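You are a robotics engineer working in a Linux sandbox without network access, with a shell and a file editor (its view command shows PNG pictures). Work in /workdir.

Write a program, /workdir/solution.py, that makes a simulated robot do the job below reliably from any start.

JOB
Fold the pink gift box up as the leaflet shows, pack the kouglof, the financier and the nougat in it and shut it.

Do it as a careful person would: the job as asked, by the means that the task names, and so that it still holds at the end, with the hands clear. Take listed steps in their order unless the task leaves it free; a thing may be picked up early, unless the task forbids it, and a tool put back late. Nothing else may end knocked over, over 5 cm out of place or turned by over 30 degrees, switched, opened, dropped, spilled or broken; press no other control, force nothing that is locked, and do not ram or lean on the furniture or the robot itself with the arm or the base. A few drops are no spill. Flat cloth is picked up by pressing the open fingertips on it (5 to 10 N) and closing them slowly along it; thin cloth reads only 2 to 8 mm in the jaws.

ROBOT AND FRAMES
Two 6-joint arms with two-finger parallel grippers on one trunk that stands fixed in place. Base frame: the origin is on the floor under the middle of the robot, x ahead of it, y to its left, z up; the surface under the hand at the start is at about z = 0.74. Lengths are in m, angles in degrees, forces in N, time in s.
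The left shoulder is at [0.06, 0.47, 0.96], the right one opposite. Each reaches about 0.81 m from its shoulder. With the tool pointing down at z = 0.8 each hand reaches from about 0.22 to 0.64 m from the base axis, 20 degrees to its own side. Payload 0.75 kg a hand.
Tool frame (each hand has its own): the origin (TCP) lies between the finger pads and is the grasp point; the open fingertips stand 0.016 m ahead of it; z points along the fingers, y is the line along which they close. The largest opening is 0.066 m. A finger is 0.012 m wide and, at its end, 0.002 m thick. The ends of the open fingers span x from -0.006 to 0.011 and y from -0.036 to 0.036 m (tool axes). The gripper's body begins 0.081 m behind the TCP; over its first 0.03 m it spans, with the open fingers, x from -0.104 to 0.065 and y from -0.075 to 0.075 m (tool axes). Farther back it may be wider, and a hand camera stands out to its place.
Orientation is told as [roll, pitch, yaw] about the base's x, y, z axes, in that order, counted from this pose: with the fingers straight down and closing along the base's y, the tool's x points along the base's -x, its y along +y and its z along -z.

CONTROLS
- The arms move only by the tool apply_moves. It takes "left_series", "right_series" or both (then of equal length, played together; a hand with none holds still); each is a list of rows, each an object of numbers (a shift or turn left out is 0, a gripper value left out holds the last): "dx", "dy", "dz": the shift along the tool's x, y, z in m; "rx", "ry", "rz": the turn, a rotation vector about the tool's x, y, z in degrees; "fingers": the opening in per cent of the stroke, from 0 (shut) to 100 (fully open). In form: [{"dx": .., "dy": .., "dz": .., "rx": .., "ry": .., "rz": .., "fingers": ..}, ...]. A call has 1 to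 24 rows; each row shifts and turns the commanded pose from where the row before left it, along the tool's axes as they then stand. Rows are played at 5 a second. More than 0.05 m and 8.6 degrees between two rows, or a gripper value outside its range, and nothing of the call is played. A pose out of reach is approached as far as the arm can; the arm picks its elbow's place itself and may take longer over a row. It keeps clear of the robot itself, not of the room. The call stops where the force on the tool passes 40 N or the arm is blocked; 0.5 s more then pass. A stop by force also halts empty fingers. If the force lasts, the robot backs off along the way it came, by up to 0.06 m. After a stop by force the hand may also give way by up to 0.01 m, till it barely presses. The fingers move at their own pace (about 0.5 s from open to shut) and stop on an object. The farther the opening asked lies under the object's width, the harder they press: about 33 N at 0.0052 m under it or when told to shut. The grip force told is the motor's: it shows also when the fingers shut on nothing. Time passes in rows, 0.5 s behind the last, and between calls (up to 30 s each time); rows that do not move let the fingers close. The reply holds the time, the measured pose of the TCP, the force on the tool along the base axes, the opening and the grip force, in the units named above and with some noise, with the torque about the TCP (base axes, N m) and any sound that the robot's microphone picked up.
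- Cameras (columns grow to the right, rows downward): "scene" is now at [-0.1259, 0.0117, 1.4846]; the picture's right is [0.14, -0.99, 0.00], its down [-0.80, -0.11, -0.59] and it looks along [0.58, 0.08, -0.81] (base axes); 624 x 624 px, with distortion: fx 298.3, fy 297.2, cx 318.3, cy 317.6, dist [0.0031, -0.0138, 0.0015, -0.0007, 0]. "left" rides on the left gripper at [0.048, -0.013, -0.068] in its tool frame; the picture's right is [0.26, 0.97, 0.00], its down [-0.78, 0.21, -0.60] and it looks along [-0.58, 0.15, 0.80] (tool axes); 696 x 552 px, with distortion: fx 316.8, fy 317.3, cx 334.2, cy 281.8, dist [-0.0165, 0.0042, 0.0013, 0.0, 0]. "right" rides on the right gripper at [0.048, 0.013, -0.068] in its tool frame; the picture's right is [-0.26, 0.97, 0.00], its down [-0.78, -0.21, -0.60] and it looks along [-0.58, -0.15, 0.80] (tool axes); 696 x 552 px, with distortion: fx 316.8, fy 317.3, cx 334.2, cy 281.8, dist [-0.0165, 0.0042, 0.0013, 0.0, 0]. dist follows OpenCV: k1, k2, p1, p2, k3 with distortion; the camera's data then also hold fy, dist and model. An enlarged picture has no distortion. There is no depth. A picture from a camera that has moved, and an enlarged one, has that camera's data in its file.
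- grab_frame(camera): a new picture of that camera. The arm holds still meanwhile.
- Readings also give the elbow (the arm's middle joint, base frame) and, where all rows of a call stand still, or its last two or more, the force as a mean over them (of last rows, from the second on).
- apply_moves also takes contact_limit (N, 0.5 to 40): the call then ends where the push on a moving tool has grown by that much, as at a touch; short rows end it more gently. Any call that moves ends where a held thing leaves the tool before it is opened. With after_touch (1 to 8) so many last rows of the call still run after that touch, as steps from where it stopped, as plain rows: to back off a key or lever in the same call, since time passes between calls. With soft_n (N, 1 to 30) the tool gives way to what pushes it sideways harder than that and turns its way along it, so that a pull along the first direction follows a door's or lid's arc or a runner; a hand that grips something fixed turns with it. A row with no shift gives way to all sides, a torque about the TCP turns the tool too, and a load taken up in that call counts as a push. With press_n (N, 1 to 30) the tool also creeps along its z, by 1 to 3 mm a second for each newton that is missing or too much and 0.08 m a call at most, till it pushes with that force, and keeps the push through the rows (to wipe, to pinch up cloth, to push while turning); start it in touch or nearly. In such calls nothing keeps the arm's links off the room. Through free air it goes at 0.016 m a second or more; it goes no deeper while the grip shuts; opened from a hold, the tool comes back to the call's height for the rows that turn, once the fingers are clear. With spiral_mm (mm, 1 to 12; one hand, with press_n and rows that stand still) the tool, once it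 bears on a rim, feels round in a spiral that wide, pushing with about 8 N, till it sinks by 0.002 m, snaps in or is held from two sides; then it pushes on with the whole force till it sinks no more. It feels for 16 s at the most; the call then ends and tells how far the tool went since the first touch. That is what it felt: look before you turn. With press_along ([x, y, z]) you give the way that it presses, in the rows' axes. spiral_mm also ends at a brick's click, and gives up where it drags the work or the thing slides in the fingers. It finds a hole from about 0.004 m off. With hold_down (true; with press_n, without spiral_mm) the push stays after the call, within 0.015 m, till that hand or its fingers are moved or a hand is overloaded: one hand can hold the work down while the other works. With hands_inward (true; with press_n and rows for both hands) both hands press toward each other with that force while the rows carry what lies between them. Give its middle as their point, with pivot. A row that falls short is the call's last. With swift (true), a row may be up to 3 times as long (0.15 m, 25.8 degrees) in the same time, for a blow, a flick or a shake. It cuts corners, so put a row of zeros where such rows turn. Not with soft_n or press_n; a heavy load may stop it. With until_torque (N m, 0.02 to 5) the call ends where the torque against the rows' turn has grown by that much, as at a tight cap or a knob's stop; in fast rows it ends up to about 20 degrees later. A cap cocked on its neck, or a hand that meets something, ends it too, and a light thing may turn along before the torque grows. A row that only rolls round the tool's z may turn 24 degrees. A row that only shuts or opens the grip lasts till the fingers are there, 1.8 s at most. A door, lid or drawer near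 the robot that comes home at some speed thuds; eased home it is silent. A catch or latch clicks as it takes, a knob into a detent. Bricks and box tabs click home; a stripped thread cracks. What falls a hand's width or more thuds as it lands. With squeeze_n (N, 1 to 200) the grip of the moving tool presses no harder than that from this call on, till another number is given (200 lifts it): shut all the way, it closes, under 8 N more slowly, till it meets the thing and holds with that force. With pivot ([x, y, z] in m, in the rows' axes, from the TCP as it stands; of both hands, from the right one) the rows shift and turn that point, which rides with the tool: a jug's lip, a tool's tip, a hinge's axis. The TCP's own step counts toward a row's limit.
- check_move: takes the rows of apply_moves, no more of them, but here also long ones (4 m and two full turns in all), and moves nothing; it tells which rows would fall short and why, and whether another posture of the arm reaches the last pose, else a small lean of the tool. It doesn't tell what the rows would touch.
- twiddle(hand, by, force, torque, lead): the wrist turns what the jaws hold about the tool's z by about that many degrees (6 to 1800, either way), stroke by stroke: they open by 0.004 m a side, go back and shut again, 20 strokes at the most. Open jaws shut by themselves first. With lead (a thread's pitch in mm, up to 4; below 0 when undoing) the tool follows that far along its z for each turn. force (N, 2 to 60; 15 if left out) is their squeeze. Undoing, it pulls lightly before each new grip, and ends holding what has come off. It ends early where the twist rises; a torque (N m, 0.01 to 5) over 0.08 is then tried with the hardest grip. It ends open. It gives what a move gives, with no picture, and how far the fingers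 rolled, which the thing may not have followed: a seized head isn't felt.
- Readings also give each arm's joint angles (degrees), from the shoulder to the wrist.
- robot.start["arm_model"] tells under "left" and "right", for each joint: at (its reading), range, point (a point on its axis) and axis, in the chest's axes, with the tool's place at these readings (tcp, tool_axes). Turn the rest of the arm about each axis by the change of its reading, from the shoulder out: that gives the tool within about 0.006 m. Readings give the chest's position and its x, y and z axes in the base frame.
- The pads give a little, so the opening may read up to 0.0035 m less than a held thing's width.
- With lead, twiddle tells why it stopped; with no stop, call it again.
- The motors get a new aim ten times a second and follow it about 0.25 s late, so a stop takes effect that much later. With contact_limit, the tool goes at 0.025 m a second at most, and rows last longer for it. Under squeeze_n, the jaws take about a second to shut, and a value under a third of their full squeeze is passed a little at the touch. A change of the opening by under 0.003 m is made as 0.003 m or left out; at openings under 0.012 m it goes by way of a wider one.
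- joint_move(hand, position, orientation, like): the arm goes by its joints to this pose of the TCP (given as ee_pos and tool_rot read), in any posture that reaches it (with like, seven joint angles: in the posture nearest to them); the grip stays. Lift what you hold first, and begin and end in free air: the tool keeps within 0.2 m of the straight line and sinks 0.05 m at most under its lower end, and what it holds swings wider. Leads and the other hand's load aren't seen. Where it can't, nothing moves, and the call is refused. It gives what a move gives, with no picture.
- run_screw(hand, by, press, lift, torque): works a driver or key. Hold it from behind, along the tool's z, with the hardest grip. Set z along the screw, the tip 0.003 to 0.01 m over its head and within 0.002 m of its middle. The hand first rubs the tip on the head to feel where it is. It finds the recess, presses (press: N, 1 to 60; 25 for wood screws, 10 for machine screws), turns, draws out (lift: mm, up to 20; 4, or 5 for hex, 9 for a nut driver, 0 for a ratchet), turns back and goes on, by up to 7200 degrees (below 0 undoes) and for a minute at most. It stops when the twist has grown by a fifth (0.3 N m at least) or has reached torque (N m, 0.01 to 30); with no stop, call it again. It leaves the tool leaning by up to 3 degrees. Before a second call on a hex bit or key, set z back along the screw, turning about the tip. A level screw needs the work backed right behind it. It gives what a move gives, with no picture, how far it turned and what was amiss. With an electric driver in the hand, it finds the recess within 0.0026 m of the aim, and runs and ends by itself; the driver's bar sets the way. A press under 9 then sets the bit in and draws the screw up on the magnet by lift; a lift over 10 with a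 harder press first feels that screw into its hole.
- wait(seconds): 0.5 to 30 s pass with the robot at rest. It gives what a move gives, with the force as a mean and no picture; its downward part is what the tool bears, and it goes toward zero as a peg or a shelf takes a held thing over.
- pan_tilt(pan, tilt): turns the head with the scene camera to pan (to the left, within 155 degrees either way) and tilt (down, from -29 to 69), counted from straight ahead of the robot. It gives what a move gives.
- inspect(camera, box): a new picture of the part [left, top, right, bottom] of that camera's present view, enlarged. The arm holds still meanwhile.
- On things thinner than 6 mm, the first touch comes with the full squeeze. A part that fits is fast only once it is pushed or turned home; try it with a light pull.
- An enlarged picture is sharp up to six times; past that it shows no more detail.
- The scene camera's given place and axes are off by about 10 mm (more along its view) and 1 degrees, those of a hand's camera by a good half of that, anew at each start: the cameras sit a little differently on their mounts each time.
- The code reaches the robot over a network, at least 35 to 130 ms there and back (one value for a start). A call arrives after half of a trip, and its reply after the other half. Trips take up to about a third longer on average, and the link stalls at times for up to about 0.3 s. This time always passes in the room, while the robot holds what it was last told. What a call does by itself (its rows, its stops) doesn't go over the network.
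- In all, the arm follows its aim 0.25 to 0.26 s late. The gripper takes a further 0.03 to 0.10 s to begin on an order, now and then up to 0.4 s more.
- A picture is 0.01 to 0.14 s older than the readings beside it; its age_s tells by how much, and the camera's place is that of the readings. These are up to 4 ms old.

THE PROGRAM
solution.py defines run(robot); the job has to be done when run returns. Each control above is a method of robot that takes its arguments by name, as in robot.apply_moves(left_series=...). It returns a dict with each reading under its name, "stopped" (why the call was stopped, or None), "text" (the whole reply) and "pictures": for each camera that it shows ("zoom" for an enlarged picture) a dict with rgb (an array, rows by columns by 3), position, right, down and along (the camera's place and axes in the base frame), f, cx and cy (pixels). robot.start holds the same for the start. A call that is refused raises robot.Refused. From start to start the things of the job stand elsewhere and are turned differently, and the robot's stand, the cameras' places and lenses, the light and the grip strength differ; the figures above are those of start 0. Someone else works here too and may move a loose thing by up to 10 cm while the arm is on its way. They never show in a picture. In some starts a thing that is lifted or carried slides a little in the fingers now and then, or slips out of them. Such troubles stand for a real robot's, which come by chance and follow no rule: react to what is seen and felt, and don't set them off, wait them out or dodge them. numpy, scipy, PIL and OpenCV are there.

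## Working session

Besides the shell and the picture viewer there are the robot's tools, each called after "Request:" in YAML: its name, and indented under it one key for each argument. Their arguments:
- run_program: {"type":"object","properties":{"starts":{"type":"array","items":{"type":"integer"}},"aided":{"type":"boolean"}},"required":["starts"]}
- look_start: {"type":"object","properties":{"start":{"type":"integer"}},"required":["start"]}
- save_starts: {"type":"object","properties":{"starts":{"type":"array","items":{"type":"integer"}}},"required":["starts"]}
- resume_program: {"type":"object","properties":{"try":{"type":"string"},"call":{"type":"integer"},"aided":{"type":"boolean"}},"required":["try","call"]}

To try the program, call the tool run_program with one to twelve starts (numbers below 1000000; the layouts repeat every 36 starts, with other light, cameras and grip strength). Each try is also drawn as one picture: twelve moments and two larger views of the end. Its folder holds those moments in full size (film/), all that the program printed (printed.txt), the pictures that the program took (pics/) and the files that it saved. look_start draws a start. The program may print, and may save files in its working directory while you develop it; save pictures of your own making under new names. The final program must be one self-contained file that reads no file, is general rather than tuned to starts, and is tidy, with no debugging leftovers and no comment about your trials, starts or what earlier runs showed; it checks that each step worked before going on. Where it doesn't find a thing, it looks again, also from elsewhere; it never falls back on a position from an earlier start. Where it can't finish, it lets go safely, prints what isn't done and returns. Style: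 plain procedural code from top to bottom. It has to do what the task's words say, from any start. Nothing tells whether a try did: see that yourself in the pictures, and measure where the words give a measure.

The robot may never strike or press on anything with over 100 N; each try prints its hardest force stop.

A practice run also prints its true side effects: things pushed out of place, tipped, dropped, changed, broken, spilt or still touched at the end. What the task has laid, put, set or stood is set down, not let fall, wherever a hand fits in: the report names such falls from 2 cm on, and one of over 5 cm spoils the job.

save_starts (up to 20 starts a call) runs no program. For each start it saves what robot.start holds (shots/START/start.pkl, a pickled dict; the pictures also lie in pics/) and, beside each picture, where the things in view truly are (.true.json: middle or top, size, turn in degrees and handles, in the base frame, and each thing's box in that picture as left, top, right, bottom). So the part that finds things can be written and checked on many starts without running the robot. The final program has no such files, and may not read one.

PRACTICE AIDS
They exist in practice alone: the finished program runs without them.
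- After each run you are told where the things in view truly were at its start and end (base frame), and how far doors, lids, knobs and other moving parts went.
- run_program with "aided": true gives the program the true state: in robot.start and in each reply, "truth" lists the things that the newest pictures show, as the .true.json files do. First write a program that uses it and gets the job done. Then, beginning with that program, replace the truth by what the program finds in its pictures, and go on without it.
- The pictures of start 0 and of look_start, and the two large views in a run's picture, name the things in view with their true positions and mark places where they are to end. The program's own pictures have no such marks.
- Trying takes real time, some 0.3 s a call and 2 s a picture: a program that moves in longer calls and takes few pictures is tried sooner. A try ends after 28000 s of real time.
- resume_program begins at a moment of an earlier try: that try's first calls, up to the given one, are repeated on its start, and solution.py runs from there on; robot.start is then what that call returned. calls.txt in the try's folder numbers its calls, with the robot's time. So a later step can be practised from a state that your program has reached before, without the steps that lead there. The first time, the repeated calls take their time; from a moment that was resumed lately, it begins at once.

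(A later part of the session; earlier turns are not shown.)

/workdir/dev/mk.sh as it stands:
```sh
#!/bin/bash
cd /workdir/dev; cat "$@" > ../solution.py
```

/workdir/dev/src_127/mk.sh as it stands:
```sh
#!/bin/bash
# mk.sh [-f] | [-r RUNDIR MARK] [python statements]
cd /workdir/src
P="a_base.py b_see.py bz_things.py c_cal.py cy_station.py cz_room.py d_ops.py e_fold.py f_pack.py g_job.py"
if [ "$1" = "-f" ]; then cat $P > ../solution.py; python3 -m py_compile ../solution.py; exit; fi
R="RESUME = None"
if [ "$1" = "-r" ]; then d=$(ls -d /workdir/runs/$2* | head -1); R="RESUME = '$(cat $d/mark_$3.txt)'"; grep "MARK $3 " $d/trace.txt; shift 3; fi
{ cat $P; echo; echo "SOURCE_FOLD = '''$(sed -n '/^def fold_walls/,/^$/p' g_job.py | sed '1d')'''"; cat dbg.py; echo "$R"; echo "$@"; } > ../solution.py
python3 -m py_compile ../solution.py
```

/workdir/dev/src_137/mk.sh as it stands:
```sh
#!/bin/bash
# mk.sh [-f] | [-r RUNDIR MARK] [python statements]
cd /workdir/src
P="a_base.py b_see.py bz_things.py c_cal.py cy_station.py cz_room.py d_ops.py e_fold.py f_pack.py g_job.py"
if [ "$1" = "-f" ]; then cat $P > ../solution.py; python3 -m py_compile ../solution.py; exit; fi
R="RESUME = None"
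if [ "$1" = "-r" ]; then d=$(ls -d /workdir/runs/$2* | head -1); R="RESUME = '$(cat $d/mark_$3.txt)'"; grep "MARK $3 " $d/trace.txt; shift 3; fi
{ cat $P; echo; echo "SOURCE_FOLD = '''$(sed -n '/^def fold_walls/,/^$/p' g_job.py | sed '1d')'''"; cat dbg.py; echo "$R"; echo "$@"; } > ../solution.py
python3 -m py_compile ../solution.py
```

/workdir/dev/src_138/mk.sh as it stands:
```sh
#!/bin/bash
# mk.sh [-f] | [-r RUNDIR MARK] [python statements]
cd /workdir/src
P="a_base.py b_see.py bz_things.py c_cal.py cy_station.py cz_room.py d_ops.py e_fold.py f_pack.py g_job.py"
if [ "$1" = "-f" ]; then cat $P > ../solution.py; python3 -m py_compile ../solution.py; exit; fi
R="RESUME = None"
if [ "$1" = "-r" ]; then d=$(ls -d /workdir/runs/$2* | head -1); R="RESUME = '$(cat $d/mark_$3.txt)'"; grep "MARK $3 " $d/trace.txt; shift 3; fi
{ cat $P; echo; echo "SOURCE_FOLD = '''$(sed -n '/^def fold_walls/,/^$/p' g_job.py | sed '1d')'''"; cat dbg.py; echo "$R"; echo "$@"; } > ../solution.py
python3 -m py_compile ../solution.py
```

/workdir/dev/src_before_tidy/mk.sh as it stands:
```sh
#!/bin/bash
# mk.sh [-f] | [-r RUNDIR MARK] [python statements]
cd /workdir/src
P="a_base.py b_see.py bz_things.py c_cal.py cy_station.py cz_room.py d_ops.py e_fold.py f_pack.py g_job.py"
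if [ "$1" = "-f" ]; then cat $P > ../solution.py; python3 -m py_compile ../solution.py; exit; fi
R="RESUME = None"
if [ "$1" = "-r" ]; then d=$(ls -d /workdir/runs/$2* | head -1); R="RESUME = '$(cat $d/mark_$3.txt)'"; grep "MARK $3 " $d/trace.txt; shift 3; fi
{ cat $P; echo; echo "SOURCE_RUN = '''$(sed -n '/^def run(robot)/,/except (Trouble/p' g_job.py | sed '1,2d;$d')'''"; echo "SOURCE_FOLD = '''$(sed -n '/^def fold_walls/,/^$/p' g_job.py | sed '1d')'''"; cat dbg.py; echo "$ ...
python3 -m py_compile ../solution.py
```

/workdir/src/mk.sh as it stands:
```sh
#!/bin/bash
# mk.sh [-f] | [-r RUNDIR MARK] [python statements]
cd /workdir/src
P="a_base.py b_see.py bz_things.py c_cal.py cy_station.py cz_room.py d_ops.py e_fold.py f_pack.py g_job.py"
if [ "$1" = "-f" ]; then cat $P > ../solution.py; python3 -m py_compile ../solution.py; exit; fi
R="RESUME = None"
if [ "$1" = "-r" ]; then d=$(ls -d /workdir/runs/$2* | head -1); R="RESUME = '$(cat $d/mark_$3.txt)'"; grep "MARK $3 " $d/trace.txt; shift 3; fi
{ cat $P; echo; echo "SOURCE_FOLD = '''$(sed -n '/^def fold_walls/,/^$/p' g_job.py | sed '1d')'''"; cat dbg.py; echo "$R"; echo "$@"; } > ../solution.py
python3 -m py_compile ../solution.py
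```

View /tmp/o.png

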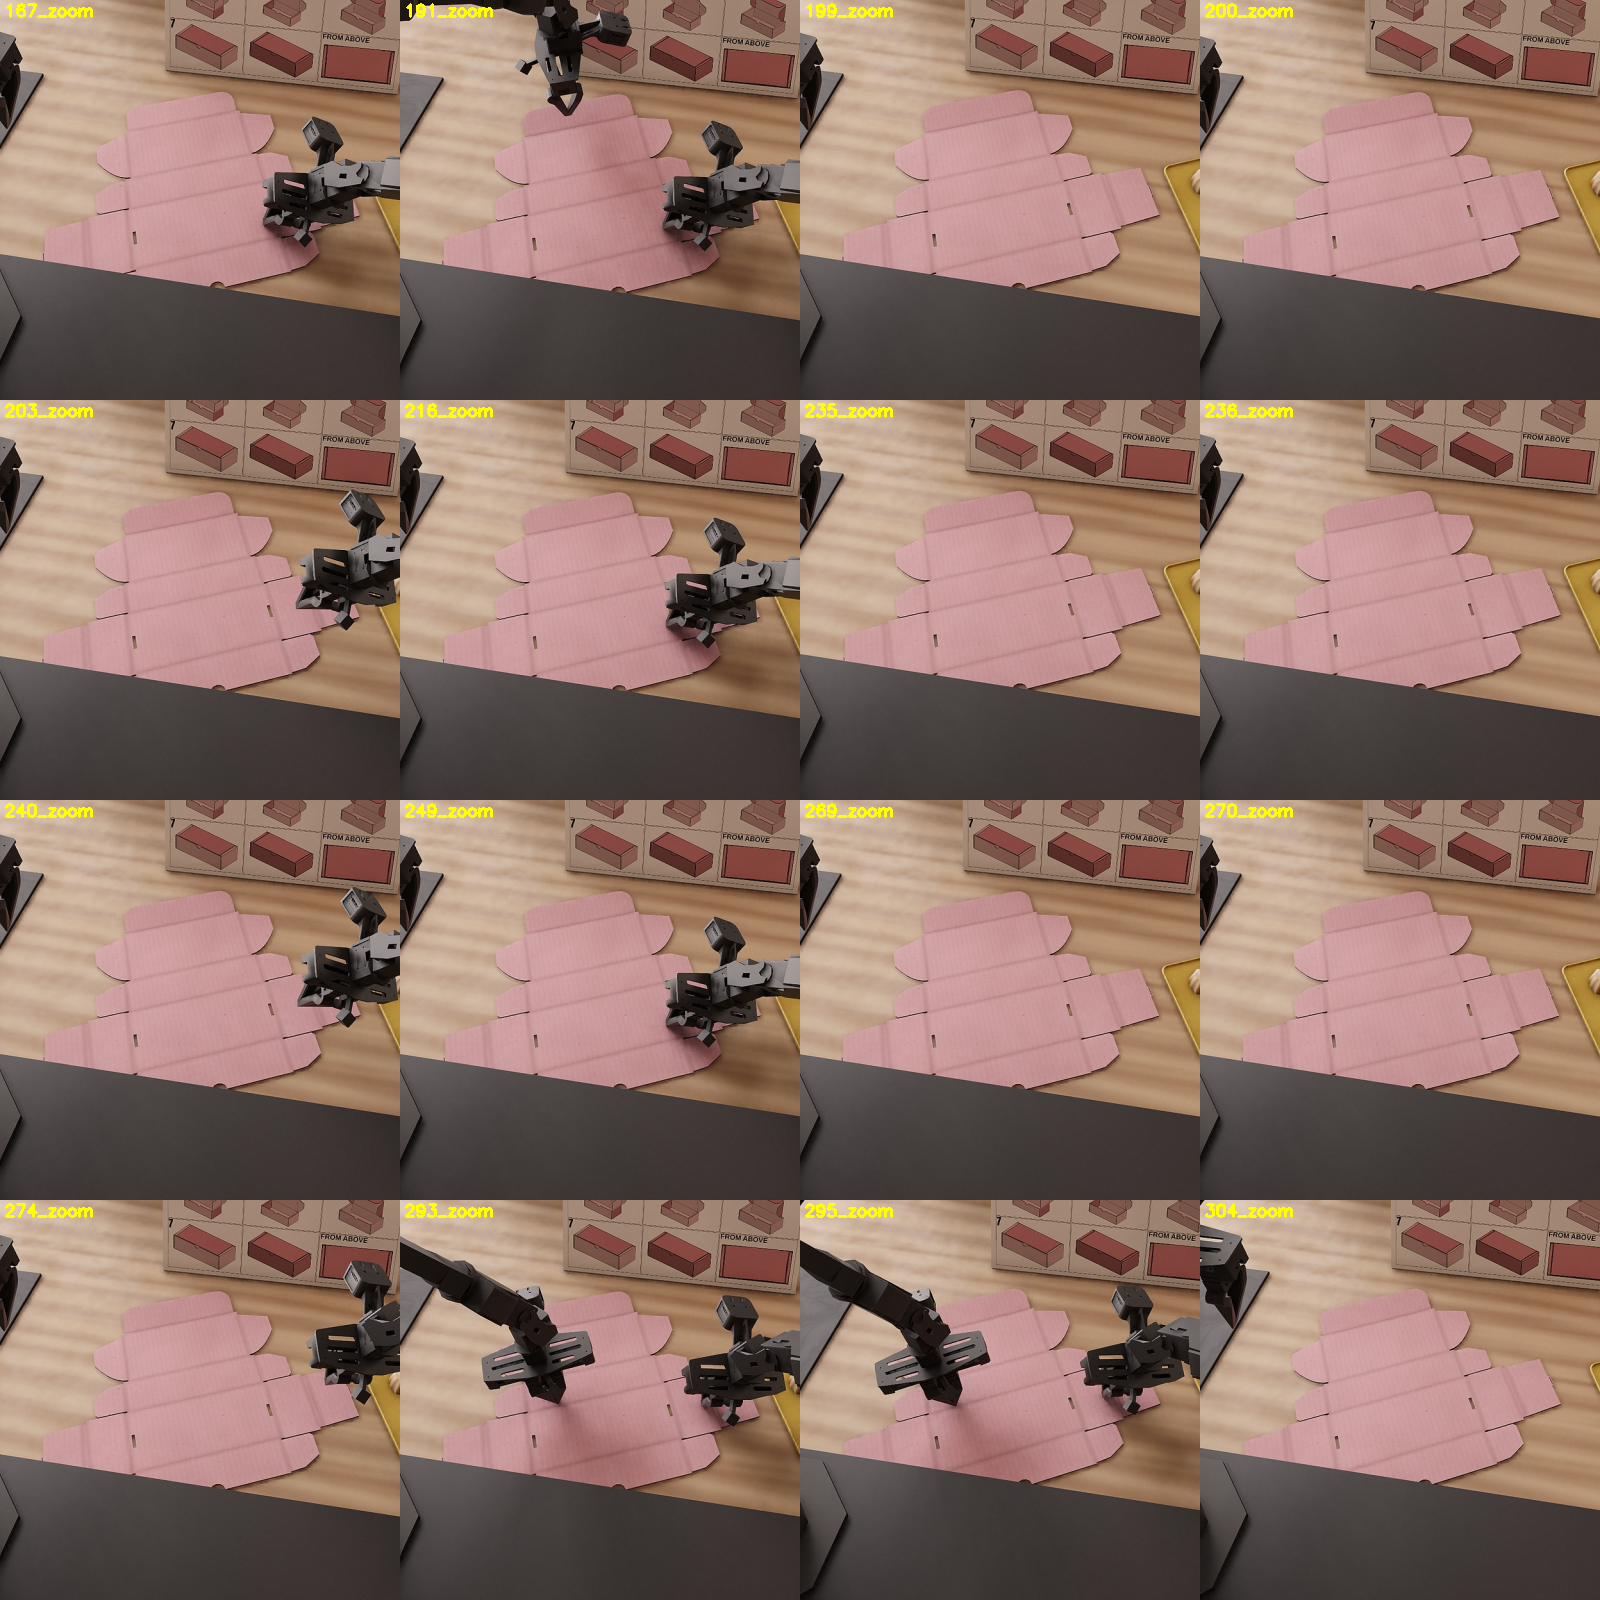

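```bash
cd /workdir/src; cat dbg.py; cat t.sh exn.py; sed -n 130,328p a_base.py
```

```text
# ---- development aids
import pickle, base64, zlib, time, traceback, inspect as _inspect
np.set_printoptions(linewidth=200, suppress=True, precision=1)
D = SimpleNamespace(n=0, log=[], views=[], truth={}, last=[], t0=time.time(), shown={}, off=None, stack=[], trace=set(), cheat=False, lines=[], part=0, dry=False, tb=None)
def say(*a): D.lines.append('%4d %s' % (D.n, ' '.join(map(str, a))))
_print = print
def print(*a): say('PRINT', *a); _print('#%d' % D.n, *a)
_call = call
def call(name, **arguments):
    r = _call(name, **arguments); D.n += 1
    if r.get('pictures'):
        D.last = r.get('truth', [])
        for t in D.last: D.truth[t['name'].replace('pink gift box ', '')] = t
    if name == 'apply_moves':
        D.log.append((D.n, list(D.stack), [k[:-7] for k in arguments if k.endswith('_series')], {h: (a.command, a.aim, a.push, a.way.copy(), a.sag.copy(), a.offset.copy(), a.opening) for h, a in state.arms.items()},
                      {k: v for k, v in r.items() if k not in ('pictures', 'truth', 'text')}))
    for l in r['text'].split('\n'):
        if 'heard' in l: say('   ', l[:120])
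    if r.get('stopped'): say('    STOP', r['stopped'][:160])
    return r
_as_view = as_view
def as_view(picture, camera):
    p = {**picture, 'rgb': cv2.imencode('.jpg', picture['rgb'][..., ::-1], [cv2.IMWRITE_JPEG_QUALITY, 96, cv2.IMWRITE_JPEG_SAMPLING_FACTOR, cv2.IMWRITE_JPEG_SAMPLING_FACTOR_444])[1]}
    D.views.append((D.n, camera, p, {k: x for k, x in state.reading.items() if k not in ('pictures', 'truth', 'text')}, dict(getattr(state, 'box', {})), D.last, dict(state.mounts), {h: a.offset for h, a in state.arms.items()}))
    return _as_view(picture, camera)
def dump():
    pickle.dump((D.log, D.views), open('log%02d.pkl' % D.part, 'wb')); D.part += 1; D.log, D.views = [], []
    open('trace.txt', 'w').write('\n'.join(D.lines) + '\n')
def mark(name):
    s = {k: v for k, v in vars(state).items() if k not in ('robot', 'reading', 'shots')}
    if 'overview' in s: s['overview'] = SimpleNamespace(**{**vars(s['overview']), 'rgb': np.zeros((624, 1, 1), 'u1'), 'colours': None})
    open('mark_%s.txt' % name, 'w').write(base64.b64encode(zlib.compress(pickle.dumps((D.n, s, D.off, name)))).decode())
    say('MARK', name, 'call', D.n, 'clock', state.reading.get('clock'), 'real %.0f' % (time.time() - D.t0))
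def restore(robot):
    text = RESUME if RESUME != 1 else RESUMES[min(RESUMES, key=lambda t: abs(t - (robot.start.get('clock') or robot.wait(seconds=0.5)['clock'])))]
    D.n, s, D.off, name = pickle.loads(zlib.decompress(base64.b64decode(text)))
    state.locked = set(); state.standing = set(); vars(state).update(wish=None, bad_places=[], choices=[], bad_choices=[]); vars(state).update(s); [vars(a).setdefault('held_at',0) for a in state.arms.values()]; state.robot = robot; state.shots = []; state.reading = robot.start
    if 'left_ee_pos' not in robot.start: call('wait', seconds=0.5)
    return name
NAMES = {'front wall': 'front', 'back wall': 'back', 'tuck flap': 'flap'}
for _s in ('left', 'right'): NAMES.update({_s + ' outer wall': _s + ' outer', _s + ' wall top': _s + ' top', _s + ' inner wall': _s + ' inner', _s + ' lid wing': _s + ' wing'})
def truth_box(last=None, box=None):
    b = dict(box if box is not None else state.box); last = D.last if last is None else last
    for t in last:
        n = t['name'].replace('pink gift box ', '')
        if n == 'pink gift box': b['x'], b['y'], b['yaw'], b['tilt'] = t['centre'][0] * 1000, t['centre'][1] * 1000, t['yaw'], t['tilt']
        if 'now' in t and NAMES.get(n, n) in PANELS: b[NAMES.get(n, n)] = t['now']
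    return b
def abbr(h): return ''.join(w[0] for w in h.split()) if ' ' in h else h
def short(b):
    ch = [h for h in HINGES if abs(D.shown.get(h, 0) - b[h]) > 2.5]; D.shown.update({h: b[h] for h in ch})
    return '(%.0f %.0f %.0f%s) ' % (b['x'], b['y'], b['yaw'], ' tilt %s' % b['tilt'] if b.get('tilt') else '') + ' '.join('%s %.0f' % (abbr(h), b[h]) for h in ch)
def tips():
    B = turn(Z, state.box['yaw']); out = []
    for h, a in state.arms.items():
        if a.aim[0][2] < TABLE + 230:
            p = actual(h)[0]; f = lambda v: '%.0f %.0f %.0f' % tuple(B.T @ v)
            out.append('%s[%s e %s F %s g%.0f]' % (h[0], f(p - at(0, 0, 0)), f(p - a.aim[0]), f(force(h)), gap(h)))
    return ' '.join(out)
def peek(tag):
    if D.truth or RESUME: close_up(np.vstack(corners(state.box)), 40); D.tb = truth_box(box=D.tb)
    say('   ', tag, short(D.tb) if D.truth else '', tips())
_support = support
def support(v, b): state.support = _support(v, b); return state.support
_look = look
def look(loose=None, *alt, **o):
    _look(loose, *alt, **o); b = state.box
    if not D.truth: return say('    look', short(b), 'q %.2f' % state.support)
    t = D.tb = truth_box(box=D.tb)
    if D.off is None: D.off = place() - place(t)
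    e = place() - place(t) - D.off
    fresh = truth_box(box={})
    bad = [h for h in HINGES if h in fresh and abs(b[h] - t[h]) > (5 if h in (loose or ()) else 9)]
    if loose or bad or spread_of(e) > 7 or state.support < 0.7:
        say('    look', short(t), '| q %.2f' % state.support, 'E %s' % e if spread_of(e) > 7 else '', *['%s %.0f!%.0f' % (abbr(h), b[h], t[h]) for h in bad])
    if D.cheat:
        b.update({h: t[h] for h in bad if abs(b[h] - t[h]) > 10})
        if spread_of(e) > 18: b.update(zip(('x', 'y', 'yaw'), place(t) + D.off))
MN = ['q1', 'q2', 'q3', 'q4', 'q5', 'q6', 'plat', 'table', 'things', 'other', 'box']
def note(hand, what, keys, cloud, tips, limit, moved=()):
    m = np.min([margins(hand, k, c, tips, c is cloud) for k, c in zip(keys, [cloud] * (len(keys) - len(moved)) + list(moved))], axis=0)
    bad = ' '.join('%s %.0f' % (n, v) for n, v in zip(MN, m) if v < limit)
    if bad: say('    plan', hand[0], what, '|', bad)
_easiest = easiest
def easiest(hand, plan, *choices, **o):
    best = _easiest(hand, plan, *choices, **o); keys = plan(*best); cloud = box_points(o.get('folds'), o.get('ignore', ()))
    note(hand, str(best).replace(' ', ''), keys, cloud, 22, 5, [box_points(dict(zip(("x", "y", "yaw"), s)), o.get('ignore', ())) for s in o.get('way', ())])
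    return best
_play = play
def play(paths, **o):
    caller = _inspect.stack(0)[1].function
    if caller == 'travel':
        for h, rows in paths.items(): note(h, 'travel', rows, box_points(), 0, -1)
    _play(paths, **o)
    if caller == 'move' and D.stack and D.stack[-1] in D.trace and _inspect.stack(0)[2].function == D.stack[-1]: (wall(next(iter(paths)), 'L') if D.stack[-1] in ('crease_top', 'roll_over', 'click_home') else 0, D.stack[-1] in ('crease_top', 'roll_over', 'click_home')) [1] or peek('L%d' % (_inspect.stack(0)[2].lineno - globals()['_' + D.stack[-1]].__code__.co_firstlineno))
_rest = rest
def rest(seconds): _rest(seconds); D.dry or peek('peak')
def wrapped(name):
    f = globals()['_' + name] = globals()[name]
    def g(*a, **k):
        D.dry or D.stack or mark('c%d' % D.n) or D.lines.pop()
        say('  ' * len(D.stack) + name, *[np.round(x) if isinstance(x, np.ndarray) else x for x in a[:3] if isinstance(x, (str, int, np.ndarray))]); D.stack.append(name)
        try: return f(*a, **k)
        finally: D.stack.pop()
    globals()[name] = g
for _n in 'calibrate slide carry tip_up lift_lid overfold_back fold_front fold_ear raise_side square_back crease_top roll_over click_home bend_wing pinch_wing bend_flap pack shut_lid press_lid withdraw'.split(): wrapped(_n)
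_press = press
def press(hand, *a): _press(hand, *a); say('    pressed', tips())
_grip = grip
def grip(hand, n): _grip(hand, n); say('    grip', tips())
_find_cake = find_cake
def find_cake(name):
    c = _find_cake(name); t = D.truth.get(name)
    say('    cake', name, 'q %.2f' % c.quality, np.round(c.foot[:2]), c.yaw, t and (t['centre'], t['yaw'], t['tilt'])); return c
STAGES = ['begin(robot)', 'get_ready()'] + [l.strip() for l in SOURCE_FOLD.strip().split('\n')] + ['pass', 'pack_cakes()', 'pass', 'shut_box()']
def run(robot):
    try:
        first = 0
        if RESUME: restore(robot); first = state.stage
        if EXP:
            try: exec(EXP, globals())
            finally: _print('\n'.join(l[5:] for l in D.lines if 'MARK' not in l)[-QUIET:])
            return
        i, again = first, 0
        while i < min(len(STAGES), LAST):
            state.stage, state.robot = i, robot
            if i: say('==', i, STAGES[i]); D.dry or (mark('s%d' % i if not again else 'r%d' % i), dump())
            try: exec(STAGES[i], globals(), {'robot': robot}); i += 1
            except Trouble as trouble:
                if not 2 <= i <= 12 or again == 2 or D.dry: raise
                again += 1; i = 2; start_over(trouble)
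        print('END', state.reading.get('clock'), 'real %.0f' % (time.time() - D.t0), 'MB', __import__('resource').getrusage(0).ru_maxrss // 1024)
    except Trouble as trouble:
        print('NOT DONE stage', state.stage, trouble); D.dry or withdraw()
    except Exception:
        print(traceback.format_exc()[-700:])
    finally: D.dry or (mark('end'), dump())
LAST, EXP, QUIET = 99, None, 1
def wall(hand, tag=''):
    close_up(np.vstack(corners(state.box)), 40); t = D.tb = truth_box(box=D.tb); o, p, i = [t[hand + n] for n in (' outer', ' top', ' inner')]
    say(tag, '%.1f %.1f %.1f' % (o, p, i), 'tab %.1f %.1f' % tuple(chain_point((58.1, o), (6.9, p), (58.3, i)) * (-1, 1) + (0, 1.5)), 'ears %.0f %.0f' % (t[hand + ' front ear'], t[hand + ' back ear']), re.search(hand[0] + r'\[.*?\]|$', tips())[0])
#!/bin/bash
# t.sh RUN from to [width]
grep -v MARK /workdir/runs/$1/trace.txt | awk -v a=$2 -v b=$3 '$1>=a && $1<=b' | sed 's/  */ /g; s/stopped in row \([0-9]*\).*limit at/row \1/; s/(the readings.*//; s/; the commanded.*//' | cut -c1-${4:-150}
"""exn.py file.py 'statements' RUN:CALL ... : one dev build that resumes from any of several marks"""
import sys,subprocess
f,st,*ms=sys.argv[1:]
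d={}
for m in ms:
    run,c=m.split(':'); n=c.lstrip('c')
    if c[0]=='s': n=[l.split()[0] for l in open('/workdir/runs/%s/trace.txt'%run) if 'MARK %s '%c in l][0]
    else: c='c'+n
    t=[float(l.split()[1]) for l in open('/workdir/runs/%s/calls.txt'%run) if l.split()[0]==n][0]
    d[t]=open('/workdir/runs/%s/mark_%s.txt'%(run,c)).read(); print(run,n,t)
code="RESUMES=%r\nRESUME=1\n"%d+("EXP=%r\n"%open(f).read() if f!='-' else '')+st
subprocess.run(['./mk.sh']); open('/workdir/solution.py','a').write(code+'\n')
    (point, axes), pivots, lines = chain(hand, q)
    return (DROOP * np.cross(lines, point - 140 * axes[:, 2] - pivots)[:, 2]
            + np.cross(lines, point - pivots) @ push / STIFFNESS)


def reachable(hand, pose, margin=0.0):
    q = inverse(hand, pose) - state.arms[hand].offset
    return bool(np.all((q > JOINT_LOW + margin) & (q < JOINT_HIGH - margin)))


# ---------------------------------------------------------------- motion

def call(name, **arguments):
    """Use one of the robot's controls, keep its readings, count the clicks and notice a cake that is lost."""
    try:
        reply = getattr(state.robot, name)(**arguments)
    except state.robot.Refused as refusal:
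        raise Refusal("%s was refused: %s" % (name, refusal)) from refusal
    if "left_ee_pos" in reply:
        state.reading = reply
    state.clicks += bool(re.search(r"heard:.*click", reply["text"]))
    if state.carrying and (gap("right") < state.carrying.width - 8 or "held thing left" in (reply.get("stopped") or "")):
        state.carrying, state.fallen = None, state.carrying.name
        resume_from_here("right")
        raise Trouble("the %s has slipped out of the fingers" % state.fallen)
    return reply


def read_pose(hand):
    axes = Rotation.from_euler("xyz", state.reading[hand + "_tool_rot"], degrees=True).as_matrix() @ TOOL_DOWN
    return 1000 * np.array(state.reading[hand + "_ee_pos"]) + axes @ TCP_TO_TIPS, axes


def read_joints(hand):
    return inverse(hand, read_pose(hand))


def actual(hand):
    """Where the tool really is: the readings corrected by the calibration."""
    return forward(hand, read_joints(hand) + state.arms[hand].offset)


def force(hand):
    return np.array(state.reading[hand + "_ft_force"])


def gap(hand):
    return 1000 * state.reading[hand + "_finger_gap"]


def resume_from_here(hand):
    """Take the arm's present pose as its aim.

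    offset: true minus read joint angles; sag: what the joints' model misses; way: each joint's last direction.
    """
    arm, read = state.arms[hand], read_joints(hand)
    arm.push, arm.sag, arm.way = np.zeros(3), np.zeros(6), np.zeros(6)
    lead = deflection(hand, read, arm.push) * (hand not in state.holds)
    arm.command, arm.aim, arm.joints = forward(hand, read + lead), actual(hand), read + arm.offset + lead


def key(point, axes, opening=None, push=(0, 0, 0)):
    """A waypoint: a pose, the opening there, and the force that the tips are to exert there."""
    return SimpleNamespace(pose=(np.asarray(point, float), axes), opening=opening, push=np.asarray(push, float))


def between(a, b, share):
    twist = rotation_vector(a[1].T @ b[1])
    return a[0] + (b[0] - a[0]) * share, a[1] @ turn(twist, share)


def distance(a, b, step, angle):
    """The number of rows that it takes from pose a to pose b."""
    return max(np.linalg.norm(b[0] - a[0]) / step, np.linalg.norm(rotation_vector(a[1].T @ b[1])) / angle)


def interpolate(hand, keys, step, angle):
    arm = state.arms[hand]
    last, rows = key(*arm.aim, arm.opening, arm.push), []
    for k in keys:
        opening = last.opening if k.opening is None else k.opening
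        count = max(1, math.ceil(max(distance(last.pose, k.pose, step, angle), abs(opening - last.opening) / 25,
                                     np.linalg.norm(k.push - last.push) / 5) - 1e-6))
        for share in np.arange(1, count + 1) / count:
            rows.append(key(*between(last.pose, k.pose, share), last.opening + (opening - last.opening) * share,
                            last.push + (k.push - last.push) * share))
        last = rows[-1]
    return rows


def compensate(hand, row):
    """The pose to command so that the soft, sticky joints come to this row and exert its force."""
    arm = state.arms[hand]
    if not reachable(hand, row.pose):
        raise Trouble("the %s arm does not reach %s" % (hand, np.round(row.pose[0])))
    q = inverse(hand, row.pose)
    q = q + deflection(hand, q, row.push) - arm.sag
    arm.way = np.clip(arm.way + (q - arm.joints) / 0.06, -1, 1)
    arm.joints, arm.aim, arm.push, arm.opening = q, row.pose, row.push, row.opening
    return forward(hand, q - arm.offset + arm.way * FRICTION)


def series(hand, commands):
    arm, rows = state.arms[hand], []
    for (point, axes), opening in commands:
        start, frame = arm.command
        shift = frame.T @ (point - start - (axes - frame) @ TCP_TO_TIPS) / 1000
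        values = [*shift, *rotation_vector(frame.T @ axes), np.clip(100 * opening / OPEN, 0, 100)]
        rows.append(dict(zip(("dx", "dy", "dz", "rx", "ry", "rz", "fingers"), map(float, values))))
        arm.command = point, axes
    return rows


def in_short_steps(commands):
    """The commands, each a pose and an opening for each hand, with more between those that lie too far apart."""
    last, result = {hand: state.arms[hand].command for hand in commands[0]}, []
    for command in commands:
        parts = max(1, math.ceil(max(distance(last[hand], pose, 46, 8.2) for hand, (pose, _) in command.items())))
        result += [{hand: (between(last[hand], pose, part / parts), opening) for hand, (pose, opening) in command.items()}
                   for part in range(1, parts + 1)]
        last = {hand: pose for hand, (pose, _) in command.items()}
    return result


def anchor(hand):
    """Give the command anew as an absolute pose, since the robot changes it at a stop or near its own body."""
    arm = state.arms[hand]
    if distance(actual(hand), arm.aim, 9, 3) > 1:
        resume_from_here(hand)
    point, axes = arm.command
    with contextlib.suppress(Refusal):
        call("joint_move", hand=hand, position=((point - axes @ TCP_TO_TIPS) / 1000).tolist(),
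             orientation=Rotation.from_matrix(axes @ TOOL_DOWN).as_euler("xyz", degrees=True).tolist(),
             like=state.reading[hand + "_joint angles"])


def play(paths, **options):
    """Play rows, given for one hand or both, in calls of at most 24."""
    for hand, rows in paths.items():
        for row in rows:
            if not reachable(hand, row.pose):
                raise Trouble("the %s arm does not reach %s" % (hand, np.round(row.pose[0])))
    queue = [{hand: (compensate(hand, row), row.opening) for hand, rows in paths.items() for row in rows[i:i + 1] or rows[-1:]}
             for i in range(max(map(len, paths.values())))]
    while queue:
        queue, before = in_short_steps(queue), {hand: vars(arm).copy() for hand, arm in state.arms.items()}
        rows = {hand + "_series": series(hand, [command[hand] for command in queue[:24]]) for hand in queue[0]}
        stopped = call("apply_moves", **rows, **options)["stopped"]
        if not stopped:
            queue = queue[24:]
            continue
        for hand in HANDS:
            resume_from_here(hand)
        row = re.search(r"row (\d+).*held thing left", stopped)
        if not row:
            raise Trouble("a move was stopped: " + stopped)
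        # Card that slides off a finger is no mishap: the other hand takes up its hold again, and the move goes on.
        for hand, arm in state.arms.items():
            vars(arm).update(before[hand], command=arm.command)
        idle = {hand: (arm["command"], arm["opening"]) for hand, arm in before.items() if hand not in paths}
        waiting = {hand: (state.arms[hand].command, opening) for hand, (_, opening) in queue[int(row.group(1)) - 1].items()}
        queue = [{**idle, **command} for command in [waiting] * 3 + queue[int(row.group(1)) - 1:]]


def move(hand, *keys, step=30.0, angle=7.0, **options):
    """Go through waypoints on straight lines, by at most `step` and `angle` a row."""
    play({hand: interpolate(hand, keys, step, angle)}, **options)


def joint_rows(hand, first, last):
    """Rows that go from one waypoint to another by the joints, which is safe from the wrist's limits."""
    start, end = inverse(hand, first.pose), inverse(hand, last.pose)
    probes = [forward(hand, start + (end - start) * share) for share in np.linspace(0, 1, 9)]
    count = math.ceil(8 * max(distance(a, b, 36, 7.2) for a, b in zip(probes, probes[1:])) - 1e-3)
    opening = state.arms[hand].opening if last.opening is None else last.opening
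    return [key(*forward(hand, start + (end - start) * i / count), opening) for i in range(1, count + 1)]


def here(hand):
    arm = state.arms[hand]
    return key(*arm.aim, arm.opening)


def swing(hand, goal):
    if not reachable(hand, goal.pose):
        raise Trouble("the %s arm does not reach %s" % (hand, np.round(goal.pose[0])))
    return joint_rows(hand, here(hand), goal) or [goal]


def settle(hand, tolerance=1.8, bearing=np.zeros(3)):
    """Make up for what the joints' model misses here, except in the direction in which the tips bear on something."""
    arm = state.arms[hand]
    for _ in range(3):
        point, axes = actual(hand)
        point = point - bearing * ((point - arm.aim[0]) @ bearing)
        if np.linalg.norm(point - arm.aim[0]) < tolerance:
            return
        arm.sag = arm.sag + 0.7 * (inverse(hand, (point, axes)) - inverse(hand, arm.aim))
        play({hand: [key(*arm.aim, arm.opening, arm.push)] * 2})
```

```bash
cd /workdir/src; cat d_ops.py
```

```text
# ---------------------------------------------------------------- touching the box

TIP_HALF_WIDTH = 6.25


def stance(azimuth, tilt, camera):
    """Tool axes in the box frame: the shaft leans by `tilt` toward `azimuth`, and the camera is toward the azimuth `camera`."""
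    shaft = along(*direction(azimuth, tilt))
    return tool_axes(shaft, np.cross(-shaft, along(*direction(camera, 90))))


def backed(goal, length=0, height=0):
    """The waypoint drawn back along the tool and lifted."""
    return key(goal.pose[0] - goal.pose[1][:, 2] * length + Z * height, goal.pose[1], goal.opening)


def arrive(hand, goal, length=0, height=90):
    """Go to a waypoint at the box; unless the box is held, see first that it is still in its place."""
    travel(hand, backed(goal, length, height))
    if not state.holds:
        before = place()
        look()
        if spread_of(place() - before) > 10:
            raise Trouble("the box has been moved")
    move(hand, goal, step=20)
    settle(hand)


def lean(hand, newtons):
    """Make the fingertips press down with this force; it is built up from below, since easing off misleads the reading."""
    arm, drop, push = state.arms[hand], 0, 0.6 * newtons
    for _ in range(8):
        move(hand, key(arm.aim[0] - Z * drop, arm.aim[1], None, -Z * push), step=4)
        missing = newtons - (force(hand)[2] - arm.idle)
        if missing < 0.1 * newtons:
            return
        more = np.clip(newtons - 2 - push, 0, 0.6 * missing)
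        drop, push = 2.5 if missing > 0.85 * newtons else (0.6 * missing - more) / 4.5, push + more
    if missing > 0.5 * newtons:
        raise Trouble("the %s hand finds no hold" % hand)


def insist(hand, limit=12):
    """Push harder until the hand, held back by the card, has come to its waypoint."""
    arm = state.arms[hand]
    (point, axes), push, extra = arm.aim, arm.push, 0
    for _ in range(3):
        short = (point - actual(hand)[0]) @ unit(push)
        if short < 1 or extra == limit:
            return
        extra = min(limit, extra + 1.2 * short)
        move(hand, key(point + extra * unit(push), axes, None, push), step=4)


def touching(point, axes):
    """The waypoint at which the shut fingertips just touch a point from above."""
    return key(point + Z * TIP_HALF_WIDTH * abs(axes[2, 0]), axes, 0)


def press(hand, touch, newtons):
    """Set the shut fingertips down and lean on them; the jaws must not slant by much over 40 degrees, or a tip digs in."""
    arrive(hand, backed(touch, 0, 8), 70, 10)
    state.arms[hand].idle = force(hand)[2]
    state.holds[hand] = None
    move(hand, touch, step=4)
    lean(hand, newtons)
    state.arms[hand].held_at = actual(hand)[0]


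def clear_hands():
    """Let go of the box and take both hands aside."""
    for hand in list(state.holds):
        move(hand, backed(here(hand), 0, 14), step=7)
        del state.holds[hand]
        move(hand, backed(here(hand), 65, 15))
    for hand in sorted(HANDS, key=lambda hand: -state.arms[hand].aim[0][2]):
        if distance(state.arms[hand].aim, park_key(hand).pose, 10, 10) > 1:
            travel(hand, park_key(hand))


def holding(hand, spot):
    """Whether a hand has been set on this spot of the box and still presses there."""
    arm = state.arms[hand]
    return (state.holds.get(hand) == spot and force(hand)[2] - arm.idle > 12
            and np.linalg.norm(actual(hand)[0] - arm.held_at) < 5)


def hold(hand, u, v, newtons, *stances, ignore=()):
    """Press the box on the table at a point of its floor, so that the other hand can work."""
    if holding(hand, (u, v)):
        return
    clear_hands()
    look()

    def plan(*how):
        touch = touching(at(u, v, CARD), stance(*how))
        return [key(*backed(touch, 0, 3).pose, 0, -Z * newtons), backed(touch, 70, 18)]

    press(hand, touching(at(u, v, CARD), stance(*easiest(hand, plan, *stances, ignore=ignore))), newtons)
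    state.holds[hand] = u, v
    look()


def drag(way, spins):
    """Slide the box along a way under the fingertips that press on it, while each hand turns by its angle in `spins`."""
    way = np.concatenate([np.linspace(a, b, 2 + int(spread_of(b - a) / 11))[1:] for a, b in zip(way, way[1:])])
    turned, paths = way[-1, 2] - state.box["yaw"], {}
    for hand in state.holds:
        arm = state.arms[hand]
        start = key((*actual(hand)[0][:2], arm.aim[0][2]), arm.aim[1], 0)
        track = carried(start, way, -arm.push[2], np.clip(spins[hand] * turned / (turned ** 2 + 1), 0, 1))
        paths[hand] = track + [track[-1], key(*track[-1].pose, 0, arm.push * Z)]
    play(paths)
    state.box.update(zip(("x", "y", "yaw"), way[-1]))
    look()


def slide(goal, grips):
    """Slide the flat blank toward a new place, as far as the arms turn and the fingertips keep their hold.

    `grips` gives, for each hand that is to press on it, the points (u, v) to choose from.
    """
    clear_hands()
    look()
    way, follow, spots = route(goal), {}, {}
    if abs(goal[2] - way[0, 2]) > 48:
        goal = way[abs(way[:, 2] - way[0, 2]) < 33][-1]
        way = route(goal)
    for hand, points in grips.items():
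        def touch(point, azimuth, tilt, camera):
            return touching(at(*point, CARD), stance(azimuth if hand == "right" else 180 - azimuth, tilt, camera))

        def plan(share, *how):
            return [backed(touch(*how), 70, 18)] + carried(backed(touch(*how), 0, 3), way[::3], 22, share)

        on_table = [point for point in points if at(*point, 0)[0] > state.front_edge] or points[-1:]
        stances = ((30, 40, 20), (-90, 90)) if hand == "right" else ((15, 25, 5), (-90, 90, 180, 225, 135))
        follow[hand], spots[hand], *how = easiest(hand, plan, (1, 0.3), on_table, (-20, 10, -45, 35), *stances, way=way[::3])
        press(hand, touch(spots[hand], *how), 16 if state.holds else 22)
    look()
    legs = np.array_split(way[1:], min(6, 1 + int(spread_of(goal - way[0]) / 55))) + [[goal]] * (len(grips) - 1)
    for before, leg in zip([way[:1]] + legs, legs):
        slip = max(np.hypot(*(actual(hand)[0] - at(*spot, 0))[:2]) for hand, spot in spots.items())
        if slip > 35 or spread_of(goal - place()) < 15:
            break
        drag(np.r_[[place()], leg], {hand: share * (leg[-1][2] - before[-1][2]) for hand, share in follow.items()})
    clear_hands()
    look()


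def crease_frame(name, offset, camera, side=0, spin=0):
    """A function that gives waypoints in a plane across the crease between the floor and a wall.

    It takes a point (outward, up) from the crease, the elevation of the hand's shaft
    over the outward direction, and which tip is there: -1 inner, 1 outer, 0 both.
    The shaft leans out of that plane by `side`, toward the side where the camera is.
    """
    panel = PANELS[name]
    outward, aside = along(*panel.outward), along(*direction(camera, 90))
    origin = at(*(panel.hinge[:2] + np.abs(panel.outward[1::-1]) * offset), CARD / 2)
    sign = np.sign(tool_axes(Z, outward)[:, 0] @ aside)

    def waypoint(place, elevation, opening, tip=0, push=(0, 0), width=None):
        shaft = outward * cos(elevation) + Z * sin(elevation)
        across = outward * sin(elevation) - Z * cos(elevation)
        point = (origin + outward * place[0] + Z * place[1] - across * tip * (width or opening) / 2
                 + shaft * TIP_HALF_WIDTH * abs(sin(side)))
        return key(point, tool_axes(shaft * cos(side) + aside * sin(side), sign * across) @ turn(Z, spin), opening,
                   outward * push[0] + Z * push[1])

    return waypoint


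def polar(radius, angle):
    return radius * vec(cos(angle), sin(angle))


def steps(start, end, size):
    return np.linspace(start, end, math.ceil(abs(end - start) / size) + 1)[1:]


def chain_point(*links):
    """The end of a chain of panels, each given by its length and its angle to the one before."""
    return sum(polar(length, angle) for (length, _), angle in zip(links, np.cumsum([a for _, a in links])))


def rest(seconds):
    call("wait", seconds=seconds)
```

```bash
cd /workdir/src; ./mk.sh "D.trace={'lift_lid','tip_up'}; LAST=3
def start_over(t): raise t"; tail -3 ../solution.py; for r in 132 127 115 111; do for f in ../runs/${r}_start*/trace.txt; do grep -B3 -m1 "lift_lid" $f | grep -o "flap [0-9]*" | tail -1; done; done | awk '{printf "%s ", $2}'; echo; grep -c "lid is not between" ../runs/1[0-3]*_start*/printed.txt | grep -v ":0"
```

```text
RESUME = None
D.trace={'lift_lid','tip_up'}; LAST=3
def start_over(t): raise t
21 20 19 18 21 21 26 21 24 26 21 18 20 18 24 21 24 20 23 21 18 21 21 21 21 21 18 18 21 21 21 25 25 
../runs/138_start72/printed.txt:12
```

Request:
run_program:
  starts: [72]
  aided: true

```text
start 72: the program ran to its end; ended at 498 s after 354 calls; force stops 0; side effects: none; picture: runs/139_start72/film.png
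truly, at the start (base frame, m): pink gift box middle [0.347, 0.216, 0.741], turned -121.0 degrees; kouglof middle [0.437, -0.078, 0.755], turned 116.0 degrees; pink gift box inside top [0.35, 0.214, 0.743], turned -121.0 degrees; financier middle [0.365, -0.113, 0.753], turned 116.0 degrees; nougat middle [0.293, -0.147, 0.754], turned 116.0 degrees; gold cake dish middle [0.365, -0.113, 0.744], turned 116.0 degrees; pink gift box back wall middle [0.416, 0.174, 0.741], turned to -0.0 degrees (shut 90.0, open 0.0); pink gift box left back ear middle [0.48, 0.284, 0.741], turned to 0.0 degrees (shut 90.0, open 0.0); pink gift box left outer wall middle [0.418, 0.333, 0.741], turned to -0.0 degrees (shut 90.0, open 0.0); pink gift box left wall top middle [0.435, 0.361, 0.741], turned to -0.0 degrees (shut 90.0, open 0.0); pink gift box lid middle [0.483, 0.133, 0.741], turned to -0.0 degrees (shut 90.0, open 0.0); pink gift box front wall middle [0.278, 0.257, 0.741], turned to 0.0 degrees (shut 90.0, open 0.0); pink gift box right lid wing middle [0.422, 0.032, 0.741], turned to 0.0 degrees (shut 90.0, open 0.0); pink gift box left lid wing middle [0.545, 0.234, 0.741], turned to 0.0 degrees (shut 90.0, open 0.0); pink gift box left front ear middle [0.345, 0.366, 0.741], turned to -0.0 degrees (shut 90.0, open 0.0); pink gift box right back ear middle [0.349, 0.066, 0.741], turned to 0.0 degrees (shut 90.0, open 0.0)
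truly, at the end (base frame, m): pink gift box middle [0.306, 0.246, 0.742], turned -61.0 degrees; kouglof middle [0.437, -0.078, 0.755], turned 116.0 degrees; pink gift box inside top [0.31, 0.248, 0.743], turned -61.0 degrees; financier middle [0.365, -0.113, 0.753], turned 116.0 degrees; nougat middle [0.293, -0.147, 0.754], turned 116.0 degrees; pink gift box left wall top middle [0.223, 0.394, 0.742], turned to 0.0 degrees (shut 90.0, open 0.0); pink gift box left inner wall middle [0.208, 0.422, 0.742], turned to -0.0 degrees (shut 90.0, open 0.0); pink gift box left back ear middle [0.313, 0.396, 0.742], turned to 0.0 degrees (shut 90.0, open 0.0); pink gift box left outer wall middle [0.239, 0.366, 0.742], turned to 0.0 degrees (shut 90.0, open 0.0); pink gift box left lid wing middle [0.388, 0.427, 0.742], turned to 0.0 degrees (shut 90.0, open 0.0); twine spool middle [0.365, -0.29, 0.757], turned 180.0 degrees; pink gift box left front ear middle [0.175, 0.318, 0.742], turned to 0.0 degrees (shut 90.0, open 0.0); pink gift box back wall middle [0.377, 0.286, 0.742], turned to 0.0 degrees (shut 90.0, open 0.0); pink gift box lid middle [0.445, 0.324, 0.742], turned to -0.0 degrees (shut 90.0, open 0.0); twine spool middle [0.485, -0.29, 0.757], turned 180.0 degrees; pink gift box front wall middle [0.237, 0.207, 0.742], turned to 0.1 degrees (shut 90.0, open 0.0)
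truly, parts that move: pink gift box back wall turns from 90 (shut) to 0 (open) degrees: -0 at the start, -0 to 0.1 on the way, 0 at the end; pink gift box left back ear turns from 90 (shut) to 0 (open) degrees: 0 at the start, 0 to 0.1 on the way, 0 at the end; pink gift box left outer wall turns from 90 (shut) to 0 (open) degrees: -0 at the start, -0 to -0 on the way, 0 at the end; pink gift box left wall top turns from 90 (shut) to 0 (open) degrees: -0 at the start, -0 to -0 on the way, 0 at the end; pink gift box lid turns from 90 (shut) to 0 (open) degrees: -0 at the start, -0.1 to -0 on the way, -0 at the end; pink gift box front wall turns from 90 (shut) to 0 (open) degrees: 0 at the start, 0 to 0.1 on the way, 0.1 at the end; pink gift box right lid wing turns from 90 (shut) to 0 (open) degrees: 0 at the start, 0 to 0.4 on the way, 0.4 at the end; pink gift box left lid wing turns from 90 (shut) to 0 (open) degrees: 0 at the start, 0 to 0 on the way, 0 at the end
#207 While lifting the lid: the lid is not between the fingers.
#242 While lifting the lid: the lid is not between the fingers.
#310 While lifting the lid: the lid is not between the fingers.
#345 While lifting the lid: the lid is not between the fingers.
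#354 NOT DONE stage 2 lifting the lid did not work
```

```bash
cd /workdir/src; ./t.sh 139_start72 130 250 170
```

```text
 140 pressed r[87 -22 1 e 2 -2 0 F 7 -7 25 g0]
 141 tip_up left flap
 152 L9 (308 210 -63) l[-22 228 3 e -2 2 4 F -2 4 22 g66] r[86 -20 1 e 1 -1 0 F 5 -4 25 g0]
 154 L11 (308 210 -63) flap 8 l[-23 228 6 e -3 2 4 F 4 10 16 g65] r[86 -20 1 e 1 -2 0 F 6 -5 26 g0]
 156 L11 (308 210 -63) flap 13 l[-22 228 9 e -2 2 5 F 2 8 21 g65] r[86 -20 1 e 1 -1 0 F 5 -4 24 g0]
 158 peak (308 210 -63) l[-22 228 9 e -2 2 5 F 1 10 20 g65] r[86 -20 1 e 1 -2 0 F 5 -5 26 g0]
 160 L11 (308 210 -63) flap 18 l[-22 227 11 e -2 2 6 F 3 9 18 g64] r[86 -20 1 e 1 -2 0 F 5 -5 25 g0]
 162 L11 (308 210 -63) flap 24 l[-22 226 13 e -2 2 6 F 1 7 23 g64] r[86 -20 1 e 1 -1 0 F 5 -3 25 g0]
 164 L11 (306 210 -62) l[-27 231 14 e -7 7 5 F 1 14 13 g51] r[85 -20 1 e 1 -2 0 F 8 -7 26 g0]
 166 L11 (306 210 -62) flap 27 l[-27 230 15 e -7 8 5 F 2 11 18 g51] r[85 -20 1 e 1 -2 0 F 6 -5 25 g0]
 168 L11 (306 210 -62) flap 9 l[-27 226 15 e -7 4 3 F 2 9 17 g44] r[85 -20 1 e 1 -2 0 F 6 -6 25 g0]
 170 L18 (306 210 -62) l[-18 214 22 e 2 2 1 F 2 2 -2 g66] r[85 -20 1 e 1 -2 0 F 7 -5 27 g0]
 172 L19 (306 210 -62) l[-21 226 51 e -1 0 -0 F -3 -3 1 g66] r[85 -20 1 e 1 -2 0 F 4 -5 26 g0]
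 173 look (306 210 -62) | q 0.94 
 180 look (306 210 -62) | q 0.96 
 195 pressed r[86 -21 1 e 1 -1 1 F 5 -6 25 g0]
 196 lift_lid
 201 L15 (305 209 -62) flap 3 l[-0 189 12 e -0 4 4 F 1 5 2 g66] r[85 -19 1 e 1 -1 1 F 6 -5 26 g0]
 203 L16 (305 209 -62) l[-0 70 114 e -0 -4 -1 F 3 3 -2 g66] r[85 -19 1 e 1 -1 1 F 6 -5 26 g0]
 205 L17 (305 209 -62) flap 7 l[1 132 111 e 1 -3 -0 F 3 3 -1 g66] r[85 -20 1 e 0 -1 1 F 6 -6 25 g0]
 207 L18 (305 209 -62) l[0 158 90 e 0 0 -1 F -2 -4 0 g0] r[85 -20 1 e 0 -1 1 F 6 -5 26 g0]
 207 PRINT While lifting the lid: the lid is not between the fingers.
 207 withdraw
 216 look (305 209 -62) | q 0.96 
 230 pressed r[85 -22 1 e 0 -2 1 F 3 -4 23 g0]
 231 lift_lid
 236 L15 (305 208 -62) flap 4 l[-0 186 12 e -0 4 3 F 2 5 2 g66] r[84 -21 1 e 0 -2 1 F 3 -4 24 g0]
 238 L16 (305 208 -62) l[0 68 113 e 0 -4 -0 F 2 3 -0 g66] r[84 -21 1 e 0 -2 1 F 4 -4 25 g0]
 240 L17 (305 208 -62) flap 7 l[1 132 111 e 1 -3 -0 F 3 3 -1 g66] r[84 -21 1 e -0 -2 1 F 4 -4 23 g0]
 242 L18 (305 208 -62) l[-0 159 90 e -0 1 -0 F -2 -2 1 g0] r[84 -21 1 e -0 -2 1 F 4 -3 24 g0]
 242 PRINT While lifting the lid: the lid is not between the fingers.
 242 withdraw
```

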